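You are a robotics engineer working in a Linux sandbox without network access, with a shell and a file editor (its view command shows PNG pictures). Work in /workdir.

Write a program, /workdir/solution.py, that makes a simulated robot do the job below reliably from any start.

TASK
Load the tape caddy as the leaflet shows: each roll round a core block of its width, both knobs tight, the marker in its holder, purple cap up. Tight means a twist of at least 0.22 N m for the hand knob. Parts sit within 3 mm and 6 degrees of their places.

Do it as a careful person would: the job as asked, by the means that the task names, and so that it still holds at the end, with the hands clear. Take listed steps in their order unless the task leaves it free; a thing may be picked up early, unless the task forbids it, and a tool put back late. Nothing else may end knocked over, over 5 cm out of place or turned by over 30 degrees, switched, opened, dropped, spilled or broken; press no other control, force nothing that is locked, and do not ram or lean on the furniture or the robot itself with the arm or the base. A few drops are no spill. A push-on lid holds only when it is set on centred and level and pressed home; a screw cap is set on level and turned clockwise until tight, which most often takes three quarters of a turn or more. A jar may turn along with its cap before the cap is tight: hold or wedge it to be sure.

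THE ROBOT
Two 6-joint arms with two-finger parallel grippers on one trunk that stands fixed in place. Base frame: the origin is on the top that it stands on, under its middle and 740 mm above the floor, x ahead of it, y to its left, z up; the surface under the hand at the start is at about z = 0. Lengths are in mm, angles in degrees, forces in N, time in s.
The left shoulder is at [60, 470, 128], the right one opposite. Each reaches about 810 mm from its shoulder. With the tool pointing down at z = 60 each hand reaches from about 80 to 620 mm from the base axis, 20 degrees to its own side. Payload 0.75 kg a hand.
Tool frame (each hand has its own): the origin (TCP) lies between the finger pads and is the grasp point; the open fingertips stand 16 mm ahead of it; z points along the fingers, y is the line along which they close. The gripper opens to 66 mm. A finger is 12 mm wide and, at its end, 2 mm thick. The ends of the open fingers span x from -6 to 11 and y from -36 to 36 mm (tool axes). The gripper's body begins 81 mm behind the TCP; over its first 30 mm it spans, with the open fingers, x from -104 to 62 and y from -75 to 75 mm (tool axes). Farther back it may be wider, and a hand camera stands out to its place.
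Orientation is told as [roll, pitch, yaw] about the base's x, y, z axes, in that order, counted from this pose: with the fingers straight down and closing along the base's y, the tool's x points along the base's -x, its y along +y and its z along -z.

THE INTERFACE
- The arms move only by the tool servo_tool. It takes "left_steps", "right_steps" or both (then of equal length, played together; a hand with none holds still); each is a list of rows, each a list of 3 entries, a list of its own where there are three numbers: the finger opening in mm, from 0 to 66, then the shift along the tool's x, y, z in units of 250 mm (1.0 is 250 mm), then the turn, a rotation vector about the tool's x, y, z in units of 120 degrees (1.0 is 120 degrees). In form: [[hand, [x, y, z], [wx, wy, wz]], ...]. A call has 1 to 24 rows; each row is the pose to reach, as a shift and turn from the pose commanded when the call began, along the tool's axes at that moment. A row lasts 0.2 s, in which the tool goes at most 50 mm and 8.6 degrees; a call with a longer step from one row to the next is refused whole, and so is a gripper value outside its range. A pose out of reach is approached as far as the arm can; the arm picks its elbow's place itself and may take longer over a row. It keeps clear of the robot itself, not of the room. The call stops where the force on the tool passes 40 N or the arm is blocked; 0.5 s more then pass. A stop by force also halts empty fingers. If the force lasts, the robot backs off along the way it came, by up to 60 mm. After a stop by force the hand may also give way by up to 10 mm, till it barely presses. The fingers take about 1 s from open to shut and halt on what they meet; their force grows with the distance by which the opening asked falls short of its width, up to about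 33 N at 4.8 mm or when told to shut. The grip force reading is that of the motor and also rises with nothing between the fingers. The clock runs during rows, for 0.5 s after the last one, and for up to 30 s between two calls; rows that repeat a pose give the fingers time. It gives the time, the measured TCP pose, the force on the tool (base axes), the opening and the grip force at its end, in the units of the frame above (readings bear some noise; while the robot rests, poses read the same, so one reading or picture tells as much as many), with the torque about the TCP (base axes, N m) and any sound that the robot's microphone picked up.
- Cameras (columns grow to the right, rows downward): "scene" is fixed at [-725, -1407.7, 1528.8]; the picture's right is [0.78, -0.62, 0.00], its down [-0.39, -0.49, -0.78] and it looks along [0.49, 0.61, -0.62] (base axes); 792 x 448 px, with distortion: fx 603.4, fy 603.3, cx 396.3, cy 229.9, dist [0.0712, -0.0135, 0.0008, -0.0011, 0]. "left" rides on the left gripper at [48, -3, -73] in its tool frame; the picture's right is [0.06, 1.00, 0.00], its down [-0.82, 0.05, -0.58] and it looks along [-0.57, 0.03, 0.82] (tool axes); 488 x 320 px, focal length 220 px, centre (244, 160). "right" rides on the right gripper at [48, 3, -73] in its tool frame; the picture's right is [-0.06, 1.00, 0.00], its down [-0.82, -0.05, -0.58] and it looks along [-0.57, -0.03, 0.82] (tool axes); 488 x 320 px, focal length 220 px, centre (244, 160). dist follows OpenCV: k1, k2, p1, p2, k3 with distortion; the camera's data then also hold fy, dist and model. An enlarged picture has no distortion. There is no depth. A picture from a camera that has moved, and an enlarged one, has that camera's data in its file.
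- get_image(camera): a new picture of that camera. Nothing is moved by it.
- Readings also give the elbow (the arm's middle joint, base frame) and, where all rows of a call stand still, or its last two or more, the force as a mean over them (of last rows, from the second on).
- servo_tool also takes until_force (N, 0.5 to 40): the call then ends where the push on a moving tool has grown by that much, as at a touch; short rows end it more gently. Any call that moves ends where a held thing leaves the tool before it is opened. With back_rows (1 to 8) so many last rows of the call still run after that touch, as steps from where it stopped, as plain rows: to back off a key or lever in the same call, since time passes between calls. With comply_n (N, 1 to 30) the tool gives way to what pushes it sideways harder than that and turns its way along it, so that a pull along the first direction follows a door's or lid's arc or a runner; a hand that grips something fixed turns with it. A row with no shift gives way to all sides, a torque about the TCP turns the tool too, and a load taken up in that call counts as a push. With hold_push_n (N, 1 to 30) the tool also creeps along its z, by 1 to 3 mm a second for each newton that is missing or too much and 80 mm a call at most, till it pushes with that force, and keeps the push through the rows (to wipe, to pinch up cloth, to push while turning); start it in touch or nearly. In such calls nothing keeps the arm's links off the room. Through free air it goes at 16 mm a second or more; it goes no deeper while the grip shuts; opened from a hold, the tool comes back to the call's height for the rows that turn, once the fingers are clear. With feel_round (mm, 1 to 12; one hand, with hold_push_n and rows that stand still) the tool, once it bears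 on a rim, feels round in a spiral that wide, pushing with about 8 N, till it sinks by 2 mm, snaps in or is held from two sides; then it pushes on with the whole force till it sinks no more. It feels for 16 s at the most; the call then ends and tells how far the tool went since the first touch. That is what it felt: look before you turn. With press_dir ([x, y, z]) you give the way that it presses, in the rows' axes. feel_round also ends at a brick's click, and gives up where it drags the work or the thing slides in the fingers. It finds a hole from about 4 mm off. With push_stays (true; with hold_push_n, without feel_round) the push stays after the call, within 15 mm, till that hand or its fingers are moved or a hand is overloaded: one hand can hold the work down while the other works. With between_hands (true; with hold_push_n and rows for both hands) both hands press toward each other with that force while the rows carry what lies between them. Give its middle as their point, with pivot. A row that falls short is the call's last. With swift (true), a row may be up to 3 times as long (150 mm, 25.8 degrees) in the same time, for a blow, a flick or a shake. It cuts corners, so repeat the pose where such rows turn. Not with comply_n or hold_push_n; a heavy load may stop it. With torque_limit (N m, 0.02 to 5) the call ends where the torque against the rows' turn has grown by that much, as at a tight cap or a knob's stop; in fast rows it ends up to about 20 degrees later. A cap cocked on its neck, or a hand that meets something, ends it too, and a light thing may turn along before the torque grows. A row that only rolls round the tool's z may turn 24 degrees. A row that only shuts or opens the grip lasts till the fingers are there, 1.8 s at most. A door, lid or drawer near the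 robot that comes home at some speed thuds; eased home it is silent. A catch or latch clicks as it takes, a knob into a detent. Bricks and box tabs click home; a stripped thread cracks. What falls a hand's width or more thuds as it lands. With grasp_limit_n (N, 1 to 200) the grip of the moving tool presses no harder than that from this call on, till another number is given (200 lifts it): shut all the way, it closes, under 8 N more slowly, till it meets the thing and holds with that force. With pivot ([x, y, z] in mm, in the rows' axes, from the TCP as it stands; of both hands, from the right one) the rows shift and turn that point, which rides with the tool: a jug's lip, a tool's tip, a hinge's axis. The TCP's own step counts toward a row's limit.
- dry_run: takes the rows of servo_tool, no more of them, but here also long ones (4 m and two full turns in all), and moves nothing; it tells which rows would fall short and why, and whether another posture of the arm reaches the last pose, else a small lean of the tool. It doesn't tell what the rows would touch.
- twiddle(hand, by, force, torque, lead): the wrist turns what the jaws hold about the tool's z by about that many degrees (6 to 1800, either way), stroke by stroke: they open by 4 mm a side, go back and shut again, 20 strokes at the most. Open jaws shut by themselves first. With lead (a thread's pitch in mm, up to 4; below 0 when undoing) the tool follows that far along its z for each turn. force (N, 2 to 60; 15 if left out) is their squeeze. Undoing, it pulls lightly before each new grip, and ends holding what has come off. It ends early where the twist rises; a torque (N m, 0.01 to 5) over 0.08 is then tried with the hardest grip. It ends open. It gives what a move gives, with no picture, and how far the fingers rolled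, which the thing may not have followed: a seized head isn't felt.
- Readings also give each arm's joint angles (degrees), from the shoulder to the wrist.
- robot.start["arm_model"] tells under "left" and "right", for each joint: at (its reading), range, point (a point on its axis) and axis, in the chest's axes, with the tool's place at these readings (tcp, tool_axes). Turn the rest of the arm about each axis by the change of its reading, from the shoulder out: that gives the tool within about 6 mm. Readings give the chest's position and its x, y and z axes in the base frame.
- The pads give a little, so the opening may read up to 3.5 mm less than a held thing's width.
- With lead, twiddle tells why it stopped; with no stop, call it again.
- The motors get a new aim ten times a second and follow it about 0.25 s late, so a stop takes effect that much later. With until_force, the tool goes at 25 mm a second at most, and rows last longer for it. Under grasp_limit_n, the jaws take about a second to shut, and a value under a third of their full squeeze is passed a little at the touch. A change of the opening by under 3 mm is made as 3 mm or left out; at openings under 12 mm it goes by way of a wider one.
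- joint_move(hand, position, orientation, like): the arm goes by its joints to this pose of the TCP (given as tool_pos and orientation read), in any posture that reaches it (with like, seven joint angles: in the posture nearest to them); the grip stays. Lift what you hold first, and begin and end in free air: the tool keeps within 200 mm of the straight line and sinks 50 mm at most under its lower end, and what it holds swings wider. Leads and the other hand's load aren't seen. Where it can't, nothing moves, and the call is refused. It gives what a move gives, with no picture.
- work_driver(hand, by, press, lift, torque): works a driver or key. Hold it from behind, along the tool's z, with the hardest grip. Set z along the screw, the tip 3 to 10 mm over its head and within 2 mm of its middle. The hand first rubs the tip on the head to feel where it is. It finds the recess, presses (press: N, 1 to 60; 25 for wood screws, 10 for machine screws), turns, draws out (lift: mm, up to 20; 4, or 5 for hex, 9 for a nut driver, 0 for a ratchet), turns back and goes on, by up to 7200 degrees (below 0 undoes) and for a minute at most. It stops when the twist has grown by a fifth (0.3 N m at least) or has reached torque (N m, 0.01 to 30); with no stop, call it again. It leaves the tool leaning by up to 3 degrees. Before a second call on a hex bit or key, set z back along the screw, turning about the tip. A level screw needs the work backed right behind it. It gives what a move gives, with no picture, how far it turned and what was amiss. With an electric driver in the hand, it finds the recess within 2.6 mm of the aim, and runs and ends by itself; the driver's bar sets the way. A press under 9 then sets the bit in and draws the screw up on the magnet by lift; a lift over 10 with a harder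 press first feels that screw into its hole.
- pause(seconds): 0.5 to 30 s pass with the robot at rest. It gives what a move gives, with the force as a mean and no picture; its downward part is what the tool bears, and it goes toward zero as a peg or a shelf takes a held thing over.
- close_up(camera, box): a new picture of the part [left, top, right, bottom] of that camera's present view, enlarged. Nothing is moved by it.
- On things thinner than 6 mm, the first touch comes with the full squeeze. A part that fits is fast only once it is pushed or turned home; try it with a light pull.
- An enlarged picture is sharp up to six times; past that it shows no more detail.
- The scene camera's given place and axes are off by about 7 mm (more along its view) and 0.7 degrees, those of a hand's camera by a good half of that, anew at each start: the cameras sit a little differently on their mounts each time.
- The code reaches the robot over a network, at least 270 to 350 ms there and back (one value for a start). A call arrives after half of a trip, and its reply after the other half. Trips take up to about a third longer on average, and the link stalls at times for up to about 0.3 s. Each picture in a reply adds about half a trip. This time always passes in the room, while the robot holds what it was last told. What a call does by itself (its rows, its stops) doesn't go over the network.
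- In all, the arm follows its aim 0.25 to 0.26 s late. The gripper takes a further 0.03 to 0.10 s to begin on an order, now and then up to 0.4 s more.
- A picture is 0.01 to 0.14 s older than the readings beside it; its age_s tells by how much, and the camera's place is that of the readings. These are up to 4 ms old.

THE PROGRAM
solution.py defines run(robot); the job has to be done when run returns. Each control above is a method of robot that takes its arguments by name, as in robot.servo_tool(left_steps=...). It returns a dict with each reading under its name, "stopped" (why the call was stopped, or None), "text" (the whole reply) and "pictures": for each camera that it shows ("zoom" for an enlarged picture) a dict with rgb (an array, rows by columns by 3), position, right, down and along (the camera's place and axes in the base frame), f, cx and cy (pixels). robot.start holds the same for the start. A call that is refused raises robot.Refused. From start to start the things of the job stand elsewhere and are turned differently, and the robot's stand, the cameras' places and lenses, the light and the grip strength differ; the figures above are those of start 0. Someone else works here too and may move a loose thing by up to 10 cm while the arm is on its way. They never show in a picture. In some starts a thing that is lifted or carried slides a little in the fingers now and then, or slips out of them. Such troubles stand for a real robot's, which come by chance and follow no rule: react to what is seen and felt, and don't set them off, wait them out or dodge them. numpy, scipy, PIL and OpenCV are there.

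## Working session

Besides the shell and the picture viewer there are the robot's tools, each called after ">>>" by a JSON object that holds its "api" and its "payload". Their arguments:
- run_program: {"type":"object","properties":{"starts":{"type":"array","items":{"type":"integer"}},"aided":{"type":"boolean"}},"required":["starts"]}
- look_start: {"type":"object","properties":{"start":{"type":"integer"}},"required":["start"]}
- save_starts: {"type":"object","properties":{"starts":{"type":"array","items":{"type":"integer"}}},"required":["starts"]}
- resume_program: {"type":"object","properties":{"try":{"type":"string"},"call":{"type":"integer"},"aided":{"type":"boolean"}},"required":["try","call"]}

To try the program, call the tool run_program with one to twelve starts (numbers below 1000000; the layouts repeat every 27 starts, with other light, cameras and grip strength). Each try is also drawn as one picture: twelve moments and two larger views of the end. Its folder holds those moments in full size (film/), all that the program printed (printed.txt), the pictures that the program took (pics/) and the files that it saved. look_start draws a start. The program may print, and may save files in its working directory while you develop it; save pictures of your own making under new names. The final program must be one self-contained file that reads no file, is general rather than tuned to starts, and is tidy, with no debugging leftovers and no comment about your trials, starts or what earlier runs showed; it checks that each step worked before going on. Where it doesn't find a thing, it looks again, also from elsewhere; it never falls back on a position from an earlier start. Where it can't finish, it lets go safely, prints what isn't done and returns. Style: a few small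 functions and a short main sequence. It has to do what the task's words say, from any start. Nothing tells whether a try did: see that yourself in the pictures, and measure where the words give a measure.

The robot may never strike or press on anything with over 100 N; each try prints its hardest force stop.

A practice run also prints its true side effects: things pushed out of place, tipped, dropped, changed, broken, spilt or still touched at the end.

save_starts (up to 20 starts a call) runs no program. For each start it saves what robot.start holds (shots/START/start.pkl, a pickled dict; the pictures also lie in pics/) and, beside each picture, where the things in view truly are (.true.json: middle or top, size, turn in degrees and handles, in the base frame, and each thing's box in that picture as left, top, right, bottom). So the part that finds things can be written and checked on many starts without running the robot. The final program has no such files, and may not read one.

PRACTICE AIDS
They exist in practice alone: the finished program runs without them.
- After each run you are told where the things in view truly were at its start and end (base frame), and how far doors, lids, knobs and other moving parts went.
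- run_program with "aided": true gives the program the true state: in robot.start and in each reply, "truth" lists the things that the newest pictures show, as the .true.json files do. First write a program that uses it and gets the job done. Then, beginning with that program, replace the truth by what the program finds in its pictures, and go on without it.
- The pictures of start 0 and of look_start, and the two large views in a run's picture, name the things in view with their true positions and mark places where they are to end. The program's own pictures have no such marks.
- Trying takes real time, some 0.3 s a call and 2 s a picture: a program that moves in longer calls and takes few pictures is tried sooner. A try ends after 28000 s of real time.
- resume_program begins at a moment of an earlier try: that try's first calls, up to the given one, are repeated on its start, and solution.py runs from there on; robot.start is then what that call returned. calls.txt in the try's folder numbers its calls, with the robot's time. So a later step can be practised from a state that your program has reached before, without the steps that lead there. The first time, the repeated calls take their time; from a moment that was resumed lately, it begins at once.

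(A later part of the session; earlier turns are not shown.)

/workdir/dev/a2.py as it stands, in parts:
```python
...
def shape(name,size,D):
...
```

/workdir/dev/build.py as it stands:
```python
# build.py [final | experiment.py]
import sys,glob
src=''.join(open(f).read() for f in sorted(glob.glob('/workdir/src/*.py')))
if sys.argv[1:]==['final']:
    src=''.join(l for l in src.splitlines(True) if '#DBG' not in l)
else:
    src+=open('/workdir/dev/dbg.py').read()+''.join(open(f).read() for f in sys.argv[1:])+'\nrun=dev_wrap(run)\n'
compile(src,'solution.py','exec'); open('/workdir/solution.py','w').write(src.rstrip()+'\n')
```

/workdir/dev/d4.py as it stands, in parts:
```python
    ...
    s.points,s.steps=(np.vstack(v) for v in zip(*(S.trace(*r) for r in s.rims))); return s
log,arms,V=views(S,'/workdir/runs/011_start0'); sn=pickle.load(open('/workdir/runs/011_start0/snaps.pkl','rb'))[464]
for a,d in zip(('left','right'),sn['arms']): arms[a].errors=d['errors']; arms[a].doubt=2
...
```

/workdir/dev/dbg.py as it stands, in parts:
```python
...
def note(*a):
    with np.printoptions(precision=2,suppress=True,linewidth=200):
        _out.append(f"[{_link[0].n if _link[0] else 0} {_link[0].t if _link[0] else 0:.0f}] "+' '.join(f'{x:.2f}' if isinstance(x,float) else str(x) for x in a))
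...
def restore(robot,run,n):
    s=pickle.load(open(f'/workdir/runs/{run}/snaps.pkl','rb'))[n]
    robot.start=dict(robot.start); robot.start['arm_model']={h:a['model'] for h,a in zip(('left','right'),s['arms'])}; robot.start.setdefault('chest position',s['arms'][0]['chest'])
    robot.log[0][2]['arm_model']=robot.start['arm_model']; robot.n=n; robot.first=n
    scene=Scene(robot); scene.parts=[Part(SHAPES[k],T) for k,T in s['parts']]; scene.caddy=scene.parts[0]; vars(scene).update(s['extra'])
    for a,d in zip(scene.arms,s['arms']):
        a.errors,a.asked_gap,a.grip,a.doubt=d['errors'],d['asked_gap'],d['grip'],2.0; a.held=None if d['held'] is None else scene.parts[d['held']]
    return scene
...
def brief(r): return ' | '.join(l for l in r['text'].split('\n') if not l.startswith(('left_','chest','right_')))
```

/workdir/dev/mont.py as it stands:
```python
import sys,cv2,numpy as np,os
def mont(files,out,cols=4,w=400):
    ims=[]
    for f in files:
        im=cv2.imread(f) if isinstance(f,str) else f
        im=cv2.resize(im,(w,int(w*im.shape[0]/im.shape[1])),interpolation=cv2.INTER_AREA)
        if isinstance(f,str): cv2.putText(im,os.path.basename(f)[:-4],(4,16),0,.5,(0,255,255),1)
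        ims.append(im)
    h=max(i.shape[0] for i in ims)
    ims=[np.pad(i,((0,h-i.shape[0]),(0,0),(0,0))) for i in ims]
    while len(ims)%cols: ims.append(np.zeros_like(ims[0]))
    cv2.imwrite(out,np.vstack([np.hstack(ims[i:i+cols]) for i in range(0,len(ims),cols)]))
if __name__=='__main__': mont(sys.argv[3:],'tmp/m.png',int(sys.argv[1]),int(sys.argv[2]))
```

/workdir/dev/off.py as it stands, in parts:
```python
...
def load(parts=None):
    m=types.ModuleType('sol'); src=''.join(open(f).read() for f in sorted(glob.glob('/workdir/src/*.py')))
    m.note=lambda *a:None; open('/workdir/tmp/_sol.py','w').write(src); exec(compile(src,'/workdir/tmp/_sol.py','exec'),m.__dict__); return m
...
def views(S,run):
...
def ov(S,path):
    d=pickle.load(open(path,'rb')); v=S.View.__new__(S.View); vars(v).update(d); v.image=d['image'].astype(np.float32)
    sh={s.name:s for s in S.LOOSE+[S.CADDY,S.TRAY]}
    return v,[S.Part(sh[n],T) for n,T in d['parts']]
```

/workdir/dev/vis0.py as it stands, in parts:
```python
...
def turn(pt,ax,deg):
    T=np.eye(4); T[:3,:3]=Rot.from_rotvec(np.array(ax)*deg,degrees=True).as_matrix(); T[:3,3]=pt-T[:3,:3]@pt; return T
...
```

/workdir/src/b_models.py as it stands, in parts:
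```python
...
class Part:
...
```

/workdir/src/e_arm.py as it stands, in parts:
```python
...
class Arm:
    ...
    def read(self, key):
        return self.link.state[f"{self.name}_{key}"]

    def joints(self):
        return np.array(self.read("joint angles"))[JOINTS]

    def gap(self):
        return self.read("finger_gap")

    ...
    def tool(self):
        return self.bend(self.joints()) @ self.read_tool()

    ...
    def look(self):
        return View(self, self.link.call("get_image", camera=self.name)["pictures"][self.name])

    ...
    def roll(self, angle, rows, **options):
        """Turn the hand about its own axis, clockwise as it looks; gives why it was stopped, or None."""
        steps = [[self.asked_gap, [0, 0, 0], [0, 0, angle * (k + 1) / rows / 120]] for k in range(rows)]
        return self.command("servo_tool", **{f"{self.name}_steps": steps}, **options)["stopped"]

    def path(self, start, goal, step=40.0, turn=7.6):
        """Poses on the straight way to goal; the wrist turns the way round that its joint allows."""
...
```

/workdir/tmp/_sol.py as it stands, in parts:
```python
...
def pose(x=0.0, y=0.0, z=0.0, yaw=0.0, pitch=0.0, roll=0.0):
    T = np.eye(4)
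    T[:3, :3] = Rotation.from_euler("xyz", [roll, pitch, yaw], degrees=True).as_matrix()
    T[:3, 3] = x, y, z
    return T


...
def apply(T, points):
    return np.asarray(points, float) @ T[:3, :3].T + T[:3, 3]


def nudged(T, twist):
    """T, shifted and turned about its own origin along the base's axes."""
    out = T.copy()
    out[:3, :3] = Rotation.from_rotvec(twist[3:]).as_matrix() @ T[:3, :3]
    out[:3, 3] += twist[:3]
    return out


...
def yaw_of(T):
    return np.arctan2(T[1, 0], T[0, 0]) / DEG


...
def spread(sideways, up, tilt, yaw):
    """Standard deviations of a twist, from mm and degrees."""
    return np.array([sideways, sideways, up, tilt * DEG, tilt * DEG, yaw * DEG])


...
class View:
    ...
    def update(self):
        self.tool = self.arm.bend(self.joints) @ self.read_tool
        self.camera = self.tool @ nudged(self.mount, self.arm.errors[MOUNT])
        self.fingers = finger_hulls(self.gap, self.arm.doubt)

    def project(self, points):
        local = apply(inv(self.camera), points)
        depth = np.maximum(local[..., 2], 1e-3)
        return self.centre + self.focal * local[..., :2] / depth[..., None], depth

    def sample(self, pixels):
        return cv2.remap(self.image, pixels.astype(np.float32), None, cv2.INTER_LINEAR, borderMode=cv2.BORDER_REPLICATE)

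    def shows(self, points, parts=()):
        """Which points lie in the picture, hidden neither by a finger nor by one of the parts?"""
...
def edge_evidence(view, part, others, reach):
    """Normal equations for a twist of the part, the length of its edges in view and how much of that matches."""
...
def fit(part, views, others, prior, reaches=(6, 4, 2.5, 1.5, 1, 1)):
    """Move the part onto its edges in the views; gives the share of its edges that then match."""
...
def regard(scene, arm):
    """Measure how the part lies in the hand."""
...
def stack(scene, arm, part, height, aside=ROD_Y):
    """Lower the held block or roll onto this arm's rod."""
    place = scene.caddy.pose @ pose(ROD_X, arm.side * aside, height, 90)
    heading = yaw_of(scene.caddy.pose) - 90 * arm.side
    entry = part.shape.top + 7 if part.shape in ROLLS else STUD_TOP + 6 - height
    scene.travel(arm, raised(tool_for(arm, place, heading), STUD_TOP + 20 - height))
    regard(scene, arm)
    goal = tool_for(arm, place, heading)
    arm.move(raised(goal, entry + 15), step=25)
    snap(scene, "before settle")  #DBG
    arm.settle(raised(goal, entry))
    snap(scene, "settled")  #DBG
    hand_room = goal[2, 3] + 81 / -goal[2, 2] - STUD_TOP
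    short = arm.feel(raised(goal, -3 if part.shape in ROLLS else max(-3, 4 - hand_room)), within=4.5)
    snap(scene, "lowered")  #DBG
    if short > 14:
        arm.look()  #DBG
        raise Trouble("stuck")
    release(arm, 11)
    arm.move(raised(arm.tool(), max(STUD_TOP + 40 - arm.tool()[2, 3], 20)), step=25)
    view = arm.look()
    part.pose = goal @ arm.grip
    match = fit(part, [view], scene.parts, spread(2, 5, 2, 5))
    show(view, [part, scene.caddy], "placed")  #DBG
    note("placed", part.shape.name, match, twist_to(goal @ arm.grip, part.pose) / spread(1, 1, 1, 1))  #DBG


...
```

```bash
cd /workdir && cat runs/016_start0/out.txt | sed -E 's/ +/ /g; s/\[ /[/g' | cut -c1-200 | grep -v -E 'SNAP regr|shut'
```

```text
[485 803] regard hand knob 0.90 [-0.3 -0.27 0.29 0.75 -1.94 0.61] 30.60
[485 803] grip [0.02 -0.02 22.1 ] 1.71
[487 809] settle [0.06 0.12 0.66 0.39 -0.06 -0.02]
[487 809] SNAP knob settled
[487 809] above [-0.08 -0.27 5.34] [-0.59 0.27 27.43] -153.80 30.60 [8.4, 10.8, 2.9] [-0.13, 0.03, 0.02]
[488 811] pressed [-0.76 -0.16 -2.15] [-1.4 -0.06 19.95] -153.90 30.80 [5.2, 7.0, 6.6] [-0.39, 0.19, 0.01]
[489 814] rolled [-0.43 0.94 -2.59] [-1.22 0.93 19.5 ] -49.40 30.80 [6.1, 7.7, 5.4] [-0.27, 0.41, 0.01]
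[490 816] rolled [0.08 0.19 -2.68] [-0.7 0.25 19.41] 55.70 30.60 [-1.4, -2.2, -9.5] [-0.02, -0.28, 0.08]
[491 819] rolled [-0.41 -0.52 -3.16] [-1.09 -0.46 18.94] 160.70 30.80 [3.1, 4.3, -1.8] [-0.24, 0.13, 0.06]
[493 824] open [-0.41 -0.52 -3.16] [-1.6 -0.45 18.55] -108.30 57.60 [3.2, 4.8, 0.4] [-0.13, 0.03, 0.01]
[494 824] knob 0.92 [-0.55 -0.35 -2.16] [0.38 -0.31 20.73] [[396.0, -75.0, 152.0, -86.0, 0]] [[378.0, 0.0, 72.0, -90.0, 0]]
[496 832] turned [-0.55 -0.35 -2.16] [-1.13 -0.17 18.22] 160.60 30.80 [6.7, 7.0, 1.0] [-0.27, 0.21, 0.08]
[498 837] open [-0.55 -0.35 -2.16] [-1.81 -0.16 18.33] -108.20 57.60 [0.4, 0.5, -0.8] [-0.07, 0.11, 0.01]
[499 837] knob 0.90 [-0.61 -0.32 -2.94] [0.59 -0.07 21.3 ] [[396.0, -75.0, 151.0, 4.0, 0]] [[378.0, 0.0, 72.0, -90.0, 0]]
[501 845] turned [-0.61 -0.32 -2.94] [-1.13 -0.45 18.32] 160.80 30.80 [2.8, 1.6, -0.6] [-0.19, 0.04, 0.0]
[503 850] open [-0.61 -0.32 -2.94] [-2.8 -0.46 19.06] -108.20 57.60 [-2.3, -2.8, -2.0] [0.1, -0.04, -0.02]
[504 850] knob 0.89 [-0.48 -0.46 -4.21] [1.53 -0.7 23.33] [[396.0, -75.0, 150.0, 94.0, 0]] [[378.0, 0.0, 72.0, -90.0, 0]]
[506 855] settle [0.52 0.28 1.48 0.11 -0.17 -0.29]
[508 862] turned [-0.48 -0.46 -4.21] [-0.89 -0.26 13.05] 160.60 30.40 [0.5, -0.1, 3.9] [0.21, 0.09, 0.03]
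[510 867] open [-0.48 -0.46 -4.21] [-1.16 0.76 12.74] -108.40 58.30 [2.8, 1.9, 2.7] [-0.1, 0.14, 0.04]
[511 867] knob 0.91 [-0.69 -0.28 -5.62] [0.92 0.74 18.36] [[396.0, -75.0, 149.0, -176.0, 0]] [[378.0, 0.0, 72.0, -90.0, 0]]
[513 873] settle [-0.34 -0.95 -2.06 -0.23 0.31 -0.01]
[514 875] settle [-0.32 0.65 -1.91 0.01 0.1 -0.1 ]
[516 882] turned [-0.69 -0.28 -5.62] [-0.58 0.26 16.4 ] 161.10 30.80 [1.4, 1.2, 1.9] [-0.24, 0.17, 0.04]
[518 887] open [-0.69 -0.28 -5.62] [-1.5 -0.66 15.25] -108.00 57.60 [-5.6, -7.4, -3.4] [0.15, -0.1, 0.01]
[519 887] knob 0.90 [-0.85 -0.39 -6.38] [0.59 -0.61 21.62] [[396.0, -75.0, 148.0, -86.0, 0]] [[378.0, 0.0, 72.0, -90.0, 0]]
[521 895] turned [-0.85 -0.39 -6.38] [-0.89 -0.04 14.54] 161.20 30.80 [3.7, 5.3, 7.5] [-0.09, 0.29, 0.03]
[523 900] open [-0.85 -0.39 -6.38] [-0.71 0.15 13.24] -108.20 57.60 [3.3, 3.6, 2.5] [-0.14, 0.03, -0.01]
[524 900] knob 0.86 [-0.79 -0.32 -7.28] [0.19 0.3 20.52] [[396.0, -75.0, 147.0, 4.0, 0]] [[378.0, 0.0, 72.0, -90.0, 0]]
[526 905] settle [-0.13 -0.48 -2.07 -0.25 0.54 -0.02]
[528 912] turned [-0.79 -0.32 -7.28] [-0.47 0.95 17.35] -18.60 30.80 [0.8, 0.7, 0.5] [-0.35, -0.21, 0.04]
[530 916] open [-0.79 -0.32 -7.28] [-0.96 1.26 17.45] -107.40 57.60 [-0.3, -0.2, 1.3] [0.11, 0.0, 0.03]
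[531 916] knob 0.88 [-0.77 -0.3 -7.53] [0.67 1.57 24.97] [[396.0, -75.0, 147.0, -86.0, 0]] [[378.0, 0.0, 72.0, -90.0, 0]]
[533 921] settle [0.08 -0.87 -0.27 -0.2 0.34 0.1 ]
[534 924] settle [0.44 1.75 3.31 0.48 -0.6 0.11]
[535 926] settle [-1.08 -0.59 0.43 -0.21 0.1 -0.5 ]
[536 928] settle [0.69 -0.77 -1.7 -0. 0.04 -0.09]
[537 931] settle [-0. -0.37 -1.08 -0.15 0.21 0. ]
[539 938] turned [-0.77 -0.3 -7.53] [-0.18 1.26 16.45] -17.40 30.80 [5.9, 6.8, 10.2] [-0.47, -0.09, 0.03]
[541 942] open [-0.77 -0.3 -7.53] [-2.58 -0.05 14.15] -106.90 57.90 [0.0, -0.5, 1.5] [-0.11, 0.0, 0.0]
[542 942] knob 0.91 [-0.67 -0.34 -7.86] [1.98 -0.53 21.99] [[396.0, -75.0, 146.0, -176.0, 0]] [[378.0, 0.0, 72.0, -90.0, 0]]
[544 947] settle [0.82 -0.69 2.9 -0.04 -0.04 -0.11]
[545 949] settle [-0.61 0.57 -3.12 0.13 0.1 -0.01]
[546 952] settle [0.7 -0.89 0.6 -0.03 -0.03 0.09]
[547 954] settle [0.41 -0.99 1.51 0.01 0.05 -0.11]
[548 956] settle [-0.08 1.49 -1.72 -0.07 -0.14 -0. ]
[549 959] settle [0.19 -0.61 -1.28 -0.19 0.36 0.09]
[551 966] turned [-0.67 -0.34 -7.86] [-0.57 0.36 16.59] -17.50 30.80 [-4.9, -5.9, 0.0] [-0.09, -0.38, 0.03]
[553 970] open [-0.67 -0.34 -7.86] [-1.07 0.36 15.02] -106.60 57.90 [-4.0, -5.7, 0.1] [0.02, 0.05, 0.0]
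[554 970] knob 0.90 [-0.68 -0.42 -8.19] [0.67 0.5 23.21] [[396.0, -75.0, 146.0, 94.0, 0]] [[378.0, 0.0, 72.0, -90.0, 0]]
[556 977] turned [-0.68 -0.42 -8.19] [-0.37 0.67 14.71] -17.60 30.80 [0.1, 1.2, 2.2] [-0.16, 0.05, 0.07]
[558 981] open [-0.68 -0.42 -8.19] [-1.28 -0.15 13.76] -106.70 57.90 [-5.4, -6.9, -3.2] [0.19, -0.04, 0.01]
[559 981] knob 0.87 [-0.8 -0.35 -8.33] [0.61 -0.17 22.08] [[396.0, -75.0, 146.0, 4.0, 0]] [[378.0, 0.0, 72.0, -90.0, 0]]
[561 988] turned [-0.8 -0.35 -8.33] [-0.5 0.66 13.53] -17.50 30.80 [0.7, 0.2, 0.2] [0.12, 0.35, 0.03]
[563 992] open [-0.8 -0.35 -8.33] [-0.78 0.87 13.53] -106.80 57.90 [-1.3, -2.5, -1.1] [0.01, -0.09, 0.0]
[564 992] knob 0.88 [-0.89 -0.3 -8.82] [0.43 1.02 22.35] [[396.0, -75.0, 146.0, -86.0, 0]] [[378.0, 0.0, 72.0, -90.0, 0]]
[566 996] stopped right stopped in row 8 (right hand): the torque grew by the amount asked; the commanded pose is now the measured one [391.55 -75.81 156.53] [2.3, 4.3, 1.2]
[566 996] turned [-0.89 -0.3 -8.82] [-0.77 0.67 13.53] -80.90 30.80 [2.3, 4.3, 1.2] [-0.29, 0.21, -0.13]
[566 996] t: 996.4 | right joints allow a turn about the tool's z of: [250.0, -90.0] | stopped in row 8 (right hand): the torque grew by the amount asked; the commanded pose is now the measured one
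[566 996] SNAP tight
[567 996] [[396.0, -75.0, 145.0, -112.0, 0]] [[378.0, 0.0, 72.0, -90.0, 0]]
[570 1000] 0.45 [0.42 -1.72 -3.14] [[396.0, -75.0, 145.0, -112.0, 0]] [[378.0, 0.0, 72.0, -90.0, 0]]
[570 1000] SNAP one knob
```

```bash
cd /workdir
cat > dev/e10.py <<'E'
def tr(arm,w): return [t['centre']+[t['yaw'],t['tilt']] for t in arm.link.robot.log[-1][2].get('truth',[]) if w in t['name'] and t['centre'][2]>50]
def run(robot):
    scene=restore(robot,'016_start0',565); arm=scene.right
    for k in range(24):
        arm.roll(4,3); r=arm.link.state; note(4*k+4,arm.joints()[5],arm.gap(),arm.read('ft_torque'),brief(r)[60:])
        if k%2: arm.look(); note('    ',tr(arm,'knob'),tr(arm,'caddy base'))
E
python3 dev/build.py dev/e10.py
```

```text
(no output)
```

>>> {"api": "resume_program", "payload": {"try": "016_start0", "call": 565, "aided": true}}

```text
start 0: the program ran to its end; ended at 1033 s after 36 calls; force stops 0; side effects: caddy knob is still touched; picture: runs/017_start0/film.png
truly, at the start (base frame, mm): caddy base middle [378.0, 0.0, 72.0], turned -90.0 degrees; thick core block middle [382.0, -480.0, 25.0], turned 97.0 degrees; blue court tape middle [263.0, 240.0, 31.0], turned -90.0 degrees; thin core block middle [446.0, -235.0, 19.0], turned -90.0 degrees; green court tape middle [320.0, 360.0, 19.0], turned -90.0 degrees; thick core block middle [310.0, -235.0, 31.0], turned -90.0 degrees; red court tape middle [453.0, 360.0, 31.0], turned -90.0 degrees; thick core block middle [514.0, -235.0, 31.0], turned -90.0 degrees; orange court tape middle [493.0, 240.0, 31.0], turned -90.0 degrees; thin core block middle [378.0, -235.0, 19.0], turned -90.0 degrees; yellow court tape middle [378.0, 240.0, 19.0], turned -90.0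 degrees; carrying yoke middle [366.0, -318.0, 13.0], turned -4.0 degrees; chalk marker middle [508.0, -380.0, 65.0], turned -90.0 degrees; hand knob middle [155.0, -257.0, 11.0], turned 79.0 degrees; parts tray middle [378.0, -300.0, 13.0], turned -90.0 degrees; parts tray middle [378.0, 300.0, 8.0], turned -90.0 degrees
truly, at the end (base frame, mm): caddy base middle [379.0, 1.0, 72.0], turned -90.0 degrees; thick core block middle [397.0, 76.0, 93.0], turned -91.0 degrees; blue court tape middle [398.0, 76.0, 43.0], turned -124.0 degrees; green court tape middle [398.0, -74.0, 31.0], turned -139.0 degrees; red court tape middle [396.0, 75.0, 93.0], turned -149.0 degrees; thick core block middle [397.0, -73.0, 68.0], turned -90.0 degrees; orange court tape middle [398.0, -73.0, 68.0], turned -135.0 degrees; thin core block middle [397.0, -73.0, 106.0], turned -89.0 degrees; yellow court tape middle [398.0, -73.0, 106.0], turned -92.0 degrees; carrying yoke middle [397.0, 2.0, 128.0], turned 90.0 degrees; chalk marker middle [508.0, -380.0, 65.0], turned -90.0 degrees; hand knob middle [397.0, -74.0, 145.0], turned -134.0 degrees; parts tray middle [378.0, -300.0, 13.0], turned -90.0 degrees; parts tray middle [378.0, 300.0, 8.0], turned -90.0 degrees; caddy leaflet middle [681.0, 8.0, 133.0], turned -91.0 degrees
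```

```bash
cd /workdir && cat runs/017_start0/out.txt | sed -E 's/ +/ /g; s/\[ /[/g' | cut -c1-200
```

```text
[566 995] 4 -103.20 30.80 [-0.25, 0.35, 0.05] [270.0, -70.0]
[567 996] 8 -99.40 30.80 [-0.29, 0.39, 0.06] [270.0, -70.0]
[568 996] [[396.0, -75.0, 146.0, -93.0, 0]] [[378.0, 0.0, 72.0, -90.0, 0]]
[569 998] 12 -95.60 30.80 [-0.31, 0.45, 0.12] [270.0, -80.0]
[570 1000] 16 -92.00 30.80 [-0.14, 0.35, 0.15] [260.0, -80.0]
[571 1000] [[396.0, -75.0, 145.0, -101.0, 0]] [[378.0, 0.0, 72.0, -90.0, 0]]
[572 1002] 20 -88.60 30.80 [-0.21, 0.36, 0.21] [260.0, -80.0]
[573 1003] 24 -85.20 30.80 [-0.24, 0.48, 0.37] [250.0, -90.0]
[574 1003] [[396.0, -75.0, 145.0, -108.0, 0]] [[378.0, 0.0, 72.0, -90.0, 0]]
[575 1005] 28 -81.80 30.80 [0.15, -0.04, 0.4] [250.0, -90.0]
[576 1006] 32 -78.30 30.80 [-0.12, -0.06, 0.49] [250.0, -100.0]
[577 1006] [[396.0, -75.0, 145.0, -115.0, 0]] [[378.0, 0.0, 72.0, -90.0, 0]]
[578 1008] 36 -74.90 30.80 [0.04, -0.27, 0.62] [240.0, -100.0]
[579 1010] 40 -71.70 30.80 [0.04, -0.34, 0.77] [240.0, -100.0]
[580 1010] [[396.0, -75.0, 145.0, -121.0, 0]] [[378.0, 0.0, 72.0, -90.0, 0]]
[581 1011] 44 -68.20 30.80 [0.0, -0.23, 0.8] [230.0, -110.0]
[582 1013] 48 -64.80 30.80 [-0.02, -0.17, 0.92] [230.0, -110.0]
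[583 1013] [[396.0, -75.0, 145.0, -128.0, 0]] [[378.0, 0.0, 72.0, -90.0, 0]]
[584 1015] 52 -60.10 31.50 [0.14, -0.17, 0.79] [230.0, -120.0]
[585 1016] 56 -55.90 31.90 [0.14, 0.04, 0.79] [220.0, -120.0]
[586 1016] [[396.0, -75.0, 145.0, -130.0, 0]] [[378.0, 0.0, 72.0, -90.0, 0]]
[587 1018] 60 -51.60 32.30 [0.17, -0.12, 0.72] [220.0, -120.0]
[588 1019] 64 -47.50 32.60 [0.11, -0.04, 0.71] [210.0, -130.0]
[589 1019] [[396.0, -75.0, 145.0, -131.0, 0]] [[378.0, 0.0, 72.0, -90.0, 0]]
[590 1021] 68 -41.60 32.30 [0.1, -0.25, 0.39] [210.0, -130.0]
[591 1023] 72 -41.10 32.30 [-0.26, 0.5, 0.93] [210.0, -140.0]
[592 1023] [[396.0, -75.0, 145.0, -132.0, 0]] [[378.0, 0.0, 72.0, -90.0, 0]]
[593 1024] 76 -33.80 31.00 [0.04, -0.29, 0.42] [200.0, -140.0]
[594 1026] 80 -30.70 30.60 [0.03, -0.1, 0.59] [200.0, -140.0]
[595 1026] [[396.0, -75.0, 146.0, -132.0, 0]] [[378.0, 0.0, 72.0, -90.0, 0]]
[596 1028] 84 -27.00 30.40 [-0.02, -0.2, 0.56] [190.0, -150.0]
[597 1029] 88 -24.30 30.10 [-0.03, -0.01, 0.81] [190.0, -150.0]
[598 1029] [[396.0, -75.0, 146.0, -133.0, 0]] [[378.0, 0.0, 72.0, -90.0, 0]]
[599 1031] 92 -20.40 30.40 [0.03, 0.0, 0.84] [190.0, -160.0]
[600 1032] 96 -17.40 29.70 [-0.23, 0.12, 0.93] [180.0, -160.0]
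[601 1032] [[397.0, -74.0, 145.0, -134.0, 0]] [[379.0, 1.0, 72.0, -90.0, 0]]
```

```bash
cd /workdir
grep -h confirm runs/011_start*/out.txt | awk '{print $4,$5,$6,$7}' | sed -E 's/ \[.*//' | awk '{r=$NF; n=$1; if(!(n in m)||r<m[n])m[n]=r; s[n]+=r; c[n]++} END{for(k in m)print k,m[k],s[k]/c[k]}'; grep -h -E "placed|gap " runs/011_start*/out.txt | sed -E 's/ +/ /g; s/\[ /[/g' | cut -c1-110 | grep placed
cat > dev/d7.py <<'E'
from off import *
S=load()
for run in('011_start0','011_start2'):
    sn=pickle.load(open(f'/workdir/runs/{run}/snaps.pkl','rb')); sh={s.name:s for s in S.LOOSE+[S.CADDY,S.TRAY]}
    for f in sorted(glob.glob(f'/workdir/runs/{run}/ov/*regard.pkl')+glob.glob(f'/workdir/runs/{run}/ov/*placed.pkl')):
        v,P=ov(S,f); n=int(os.path.basename(f)[:4])
        if np.linalg.norm(v.tool[:2,3]-[390,0])>140: continue
        k=max(q for q in sn if q<=n); parts=[S.Part(sh[a],T) for a,T in sn[k]['parts']]; c=parts[0]
        others=[p for p in parts[1:]]+P[:1]
        p=S.Part(S.CADDY,c.pose); m=S.fit(p,[v],others,S.spread(2,.2,.05,1.5))
        _,_,L,_=S.edge_evidence(v,p,others,1); side=np.sign(v.tool[1,3]-c.pose[1,3])
        rod=[S.ROD_X,side*S.ROD_Y,143]
        q=S.Part(S.CADDY,S.nudged(c.pose,np.r_[14,-9,0,0,0,.05])); m2=S.fit(q,[v],others,S.spread(2,.2,.05,1.5))
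        print(run[-1],os.path.basename(f)[:-4],P[0].shape.name[:6],f'{m:.2f} L={L:.0f}',(S.apply(p.pose,rod)-S.apply(c.pose,rod))[:2],f'{S.yaw_of(p.pose)-S.yaw_of(c.pose):.2f} wrong {m2:.2f}')
E
cd dev && python3 d7.py
```

```text
orange 0.92 0.95625
yoke 0.87 0.9075
red 0.95 0.96
yellow 0.89 0.9325
thin 0.78 0.88625
thick 0.69 0.906
green 0.57 0.865
blue 0.97 0.9775
[114 203] placed thick core block 0.86 [-0.29 0.83 -0.26 -0.33 -0.26 -0.95]
[141 246] placed thin core block 0.87 [-1.03 -1.93 2.25 -0.31 -0.3 0.83]
[173 298] placed blue tape 0.98 [0.58 -0.09 0.62 -0.79 0.69 -0. ]
[219 369] placed green tape 0.93 [-0.27 0.2 -0.75 0.1 -0.23 0. ]
[265 449] placed thick core block 0.94 [0. 0.49 -0.4 -0.33 -0.42 -0.75]
[290 490] placed thick core block 0.88 [-0.2 -1.74 1.99 -0.11 0.05 0.18]
[321 544] placed red tape 0.98 [-1.13 -0.16 0.28 -0.18 0.13 0. ]
[368 620] placed orange tape 0.91 [-1.47 1.27 0.96 0.31 1.84 0. ]
[391 654] placed thin core block 0.92 [-0.57 -0.76 1.1 -0.39 0.43 0.45]
[438 728] placed yellow tape 0.95 [-0.35 0.92 0.78 1. 1.19 0. ]
[464 771] placed yoke 0.90 [0.27 0.2 -0.06 -0.12 0.3 -0.04]
[111 204] placed thick core block 0.89 [-0.01 -0.26 -0.92 -0.67 -0.27 0.02]
[139 251] placed thin core block 0.89 [-0.93 -1.76 2.13 -0.25 -0.27 1.01]
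[166 294] placed blue tape 0.96 [0.87 -0.45 -0.18 -0.53 0.67 -0. ]
[210 364] placed green tape 0.93 [-0.07 1.03 -0.09 0.28 -0.08 0. ]
[253 433] placed thick core block 0.94 [-0.37 0.81 -0.32 -0.19 0.07 -0.23]
[278 476] placed thick core block 0.92 [-0.35 -0.91 1.05 -0.07 0.02 -0.12]
[305 517] placed red tape 0.98 [-0.83 -1.28 -0.2 -0.54 0.49 0. ]
[351 593] placed orange tape 0.94 [-0.87 0.87 0.99 0.35 1.4 -0. ]
[376 633] placed thin core block 0.92 [-0.28 -0.55 0.57 -0.46 0.54 -0.22]
[421 706] placed yellow tape 0.96 [0.18 1.22 0.75 0.95 0.82 -0. ]
[446 747] placed yoke 0.93 [0.23 0.67 -0.23 -0.3 0.37 -0.43]
```

```bash
cd /workdir && ls runs/011_start0/ov | head -5; grep -h confirm runs/011_start*/out.txt | grep -E " 0\.[567]" | sed -E 's/ +/ /g; s/\[ /[/g' | cut -c1-110
cat > dev/d7.py <<'E'
from off import *
S=load()
for run in('011_start0','011_start2'):
    sn=pickle.load(open(f'/workdir/runs/{run}/snaps.pkl','rb')); sh={s.name:s for s in S.LOOSE+[S.CADDY,S.TRAY]}
    log,arms,V=views(S,'/workdir/runs/'+run); d=sn[max(sn)]
    for a,e in zip(('left','right'),d['arms']): arms[a].errors=e['errors']; arms[a].doubt=2
    for v in V:
        n=v.i; v.update()
        if n<min(sn) or np.linalg.norm(v.tool[:2,3]-[390,0])>140: continue
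        k=min(q for q in sn if q>=n); s=sn[k]; parts=[S.Part(sh[a],T) for a,T in s['parts']]; c=parts[0]
        e=s['arms'][v.arm.name=='right']; held=e['held']
        if held is not None and s['label']=='before settle': parts[held].pose=v.tool@e['grip']
        others=parts[1:]
        p=S.Part(S.CADDY,c.pose); m=S.fit(p,[v],others,S.spread(2,.2,.05,1.5))
        _,_,L,_=S.edge_evidence(v,p,others,1); side=v.arm.side
        rod=[S.ROD_X,side*S.ROD_Y,143]
        q=S.Part(S.CADDY,S.nudged(c.pose,np.r_[14,-9,0,0,0,.05])); m2=S.fit(q,[v],others,S.spread(2,.2,.05,1.5))
        print(run[-1],n,v.arm.name[0],s['label'][:6],parts[held].shape.name[:6] if held else '-',f'{m:.2f} L={L:.0f}',(S.apply(p.pose,rod)-S.apply(c.pose,rod))[:2],f'{S.yaw_of(p.pose)-S.yaw_of(c.pose):.2f} wrong {m2:.2f}')
E
cd dev && python3 d7.py
```

```text
0071_confirm.jpg
0073_confirm.jpg
0078_regard.jpg
0090_confirm.jpg
0092_confirm.jpg
[90 157] confirm thick core block 0.95 [1.21 0.74 -0.29 -0. -0. -0.4 ]
[199 336] confirm green tape 0.68 [-0.73 -0.77 0.48 -0.01 0.01 0. ]
[201 339] confirm green tape 0.57 [-0.78 -0.27 0.4 0.01 0.01 -0. ]
[224 378] confirm thick core block 0.94 [-0.06 0.27 -0.23 0. 0. 0.51]
[274 461] confirm thick core block 0.69 [-0.47 0.78 -0.52 -0. -0. 0.03]
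[347 585] confirm orange tape 0.97 [-1.04 -1.32 0.51 -0. -0. -0. ]
[375 627] confirm thin core block 0.78 [-0.39 0.17 -0.04 0.01 0. 0.05]
[419 699] confirm yellow tape 0.93 [-1.39 -1.18 0.58 -0. -0. -0. ]
[146 260] confirm blue tape 0.98 [-0.41 0.55 0.14 -0.01 -0.01 0. ]
[191 332] confirm green tape 0.89 [0.65 0.29 0.18 0.02 -0.01 -0. ]
[262 445] confirm thick core block 0.78 [0.01 0.72 -0.27 -0. -0. 0.11]
[402 675] confirm yellow tape 0.94 [0.34 0.68 0.19 0. -0. -0. ]
0 101 l before thick  0.83 L=52 [-0.46  1.23] 0.11 wrong 0.17
0 114 l step 1 - 0.86 L=137 [-0.43  1.29] 0.06 wrong 0.23
0 133 r before thin c 0.79 L=68 [-0.59 -0.78] -0.31 wrong 0.21
0 141 r step 2 - 0.86 L=129 [-0.73 -0.41] -0.17 wrong 0.15
0 159 l before blue t 0.85 L=21 [-0.82  0.39] 0.18 wrong 0.23
0 173 l step 3 - 0.89 L=80 [-0.5   1.24] 0.04 wrong 0.14
0 211 r before green  0.85 L=40 [-0.42  0.42] 0.39 wrong 0.13
0 219 r step 4 - 0.88 L=101 [-0.64 -0.64] 0.05 wrong 0.16
0 255 l before thick  0.76 L=41 [-0.64  1.45] 0.31 wrong 0.21
0 265 l step 5 - 0.82 L=104 [0.21 0.4 ] -0.05 wrong 0.22
0 282 r before thick  0.88 L=52 [-0.25 -0.11] 0.19 wrong 0.22
0 290 r step 6 - 0.85 L=98 [-0.16 -0.69] -0.02 wrong 0.24
0 307 l before red ta 0.85 L=21 [-0.81  0.15] 0.21 wrong 0.32
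0 321 l step 7 - 0.75 L=56 [ 0.93 -0.45] -0.31 wrong 0.17
0 359 r before orange 0.86 L=21 [-0.38  0.08] -0.20 wrong 0.12
0 368 r step 8 - 0.80 L=60 [-0.09 -0.36] -0.09 wrong 0.12
0 383 r before thin c 0.75 L=45 [-0.48 -0.2 ] -0.01 wrong 0.18
0 391 r step 9 - 0.82 L=77 [-0.16 -0.98] -0.20 wrong 0.15
0 430 r before yellow 0.86 L=20 [-0.63 -0.06] -0.04 wrong 0.12
0 438 r stacke - 0.81 L=53 [-0.41 -0.93] -0.05 wrong 0.09
0 453 r before yoke 0.88 L=44 [0.24 0.41] 0.42 wrong 0.21
0 464 r yoke o - 0.84 L=58 [-0.19 -0.81] -0.10 wrong 0.24
2 100 l before thick  0.82 L=42 [-0.58  0.79] 0.27 wrong 0.19
2 111 l step 1 - 0.88 L=148 [-0.42  0.78] 0.04 wrong 0.16
2 129 r before thin c 0.82 L=65 [-0.55  0.14] 0.07 wrong 0.26
2 139 r step 2 - 0.87 L=140 [-0.48 -0.11] -0.11 wrong 0.16
2 157 l before blue t 0.86 L=21 [-0.98  0.29] 0.24 wrong 0.10
2 166 l step 3 - 0.87 L=72 [-0.45  0.83] 0.32 wrong 0.23
2 202 r before green  0.89 L=44 [-0.1   0.37] 0.33 wrong 0.17
2 210 r step 4 - 0.85 L=104 [-0.61 -0.41] 0.04 wrong 0.16
2 245 l before thick  0.80 L=40 [-0.31  0.59] 0.27 wrong 0.13
2 253 l step 5 - 0.82 L=110 [0.06 0.25] -0.10 wrong 0.19
2 270 r before thick  0.86 L=48 [-0.08  0.51] 0.25 wrong 0.24
2 278 r step 6 - 0.87 L=107 [-0.7  -0.15] -0.08 wrong 0.19
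2 296 l before red ta 0.80 L=21 [-0.84 -1.75] 0.26 wrong 0.27
2 305 l step 7 - 0.86 L=48 [-0.71  1.04] 0.34 wrong 0.20
2 343 r before orange 0.84 L=25 [0.03 0.01] -0.12 wrong 0.13
2 351 r step 8 - 0.84 L=58 [-0.35 -0.05] 0.05 wrong 0.16
2 366 r before thin c 0.85 L=38 [0.42 0.41] 0.38 wrong 0.25
2 376 r step 9 - 0.81 L=85 [-0.23  0.01] 0.00 wrong 0.19
2 413 r before yellow 0.87 L=21 [-0.22 -0.01] -0.08 wrong 0.17
2 421 r stacke - 0.79 L=53 [-0.35 -0.23] -0.13 wrong 0.13
2 436 r before yoke 0.87 L=38 [0.44 0.54] 0.49 wrong 0.40
2 446 r yoke o - 0.78 L=63 [-0.39 -0.45] 0.04 wrong 0.31
```

```bash
cd /workdir && R=runs/011_start0/ov; python3 dev/mont.py 3 650 $R/0199_confirm.jpg $R/0201_confirm.jpg $R/0274_confirm.jpg; grep -h found runs/011_start*/out.txt | sed -E 's/ +/ /g; s/\[ /[/g' | cut -c1-110
```

```text
[66 96] found thick core block [376.48 -479.87 -0.12] -83.50 0.88 [233.44 192. 127. ]
[66 96] found hand knob [147.34 -329.03 -0.11] -17.37 0.85 [214.58 96.61 82.81]
[66 96] found hand knob [151.15 -256.29 -0.25] -13.16 0.85 [214.16 91.26 78.11]
[66 96] found thin core block [373.96 -234.7 5.5 ] -89.83 0.82 [178.1 139.25 84.74]
[66 96] found thick core block [509.49 -235.12 5.74] -89.88 0.81 [209.31 168.81 106.69]
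[66 96] found red tape [448.75 360.62 5.82] 0.00 0.81 [176.26 68.24 48.65]
[66 96] found green tape [316.36 361.57 5.48] -0.00 0.80 [65.25 131.47 70.34]
[66 96] found thin core block [441.43 -234.77 5.67] -90.02 0.76 [203.5 164.84 104.79]
[66 96] found thick core block [305.41 -234.38 5.56] -89.79 0.76 [227.06 178.49 112.18]
[66 96] found blue tape [258.94 241.33 6.25] -0.00 0.74 [77.95 106.9 158.73]
[66 96] found orange tape [488.73 240.58 5.76] -0.00 0.74 [211.98 109.41 37.96]
[66 96] found yoke [361.34 -317.9 5.7 ] -3.93 0.68 [84.71 77.58 67.28]
[66 96] found yellow tape [374.36 241.58 5.25] 0.00 0.68 [216.95 172.4 35.7 ]
[66 96] found marker [503.87 -380.77 6.21] 0.00 0.63 [131.82 87.98 154. ]
[65 99] found thick core block [137.27 -247.92 -0.09] 65.27 0.94 [221.39 181.89 124.87]
[65 99] found hand knob [150.16 -376.71 0.01] -10.85 0.88 [187.67 74.92 64.48]
[65 99] found thick core block [306.31 -237.94 5.73] -90.48 0.88 [204.11 165.9 109.29]
[65 99] found thick core block [510.8 -239.37 5.98] -90.32 0.86 [211.8 171.41 112.96]
[65 99] found hand knob [208.02 -447.92 -0.1 ] -2.05 0.85 [201.33 94.39 85.17]
[65 99] found green tape [318.95 359.25 5.89] 0.00 0.83 [64.58 127.29 70.4 ]
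[65 99] found red tape [451.25 351.97 6. ] -0.00 0.82 [172.19 71.28 53.59]
[65 99] found blue tape [255.09 242.16 6.19] -0.00 0.80 [73.37 99.48 154.55]
[65 99] found thin core block [374.33 -238.52 5.86] -90.80 0.79 [176.06 141.98 90.21]
[65 99] found thin core block [442.55 -239.13 5.86] -90.84 0.79 [203.95 165.18 107.71]
[65 99] found orange tape [484.9 229.13 5.99] -0.00 0.79 [211.39 110.24 42.42]
[65 99] found yoke [306.4 -330.26 5.81] -3.53 0.74 [84.02 81.98 73.29]
[65 99] found yellow tape [370.22 235.81 5.73] -0.00 0.72 [209.61 168.64 42.99]
[65 99] found marker [504.28 -385.6 6.22] -0.00 0.55 [118.94 88.35 142.92]
```

View /workdir/tmp/m.png

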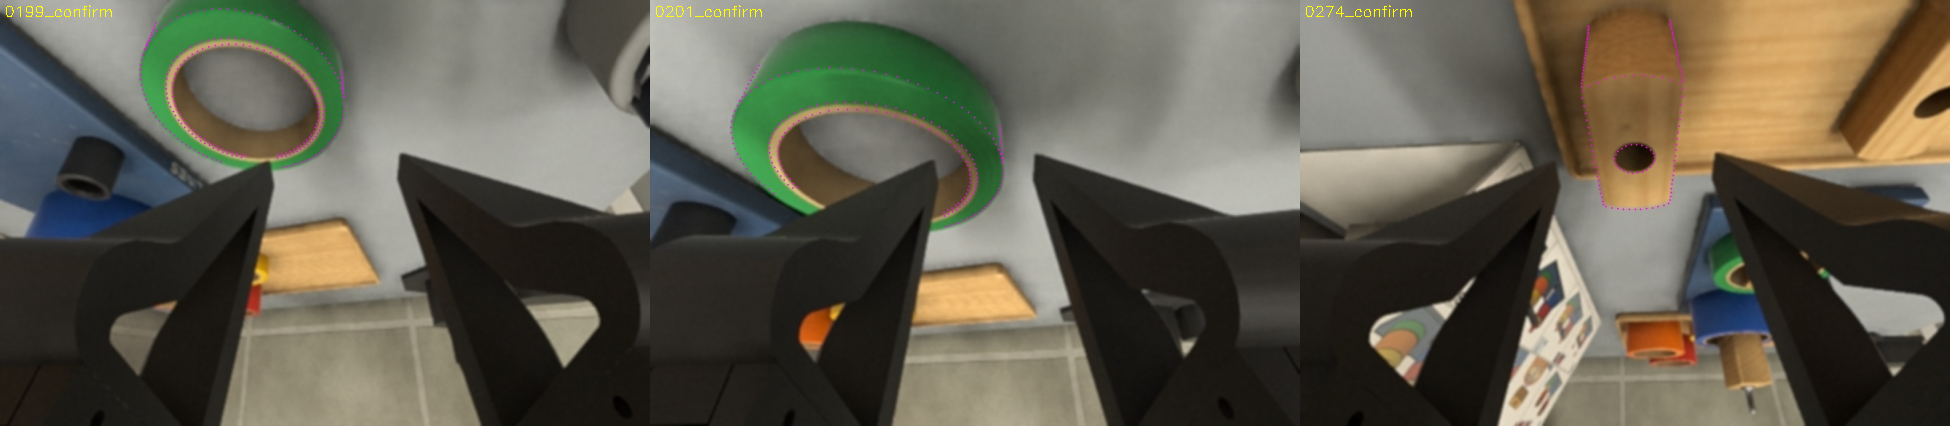

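```bash
cd /workdir && ls runs shots | tr '\n' ' '; cat > dev/d8.py <<'E'
from off import *
S=load(); ims=[]
for run in('011_start0','008_start2','008_start7','008_start10','008_start12'):
    log,arms,V=views(S,'/workdir/runs/'+run)
    P=np.array([[680,-120,130],[680,120,130],[680,0,130],[620,0,50],[740,0,220]])
    best=max(V[:30],key=lambda v:v.shows(P).sum()*1000-np.linalg.norm(v.camera[:3,3]-P[2]))
    gy,gz=np.meshgrid(np.linspace(260,-260,780),np.linspace(290,-10,520)); G=np.stack([585+gz*192/265,gy,gz],-1)
    ims.append(best.sample(best.project(G)[0])[:,:,::-1].clip(0,255).astype(np.uint8)); print(run,best.i,best.shows(P))
ims.append(ims[0]*0); cv2.imwrite('/workdir/tmp/m.png',np.vstack([np.hstack(ims[:2]),np.hstack(ims[2:4]),np.hstack(ims[4:])]))
E
cd dev && python3 d8.py
```

```text
runs: 002_start1 003_start6 004_start0 005_start0 005_start4 006_start0 007_start0 008_start10 008_start12 008_start2 008_start7 009_start0 009_start2 010_start0 010_start2 011_start0 011_start2 012_start0 013_start0 014_start0 015_start0 016_start0 017_start0  shots: 0 1 10 11 12 13 2 3 4 5 6 7 8 9 011_start0 37 [False  True  True  True False]
008_start2 36 [False  True  True  True False]
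008_start7 3 [ True False  True  True False]
008_start10 36 [False  True  True  True False]
008_start12 36 [False  True  True  True False]
```

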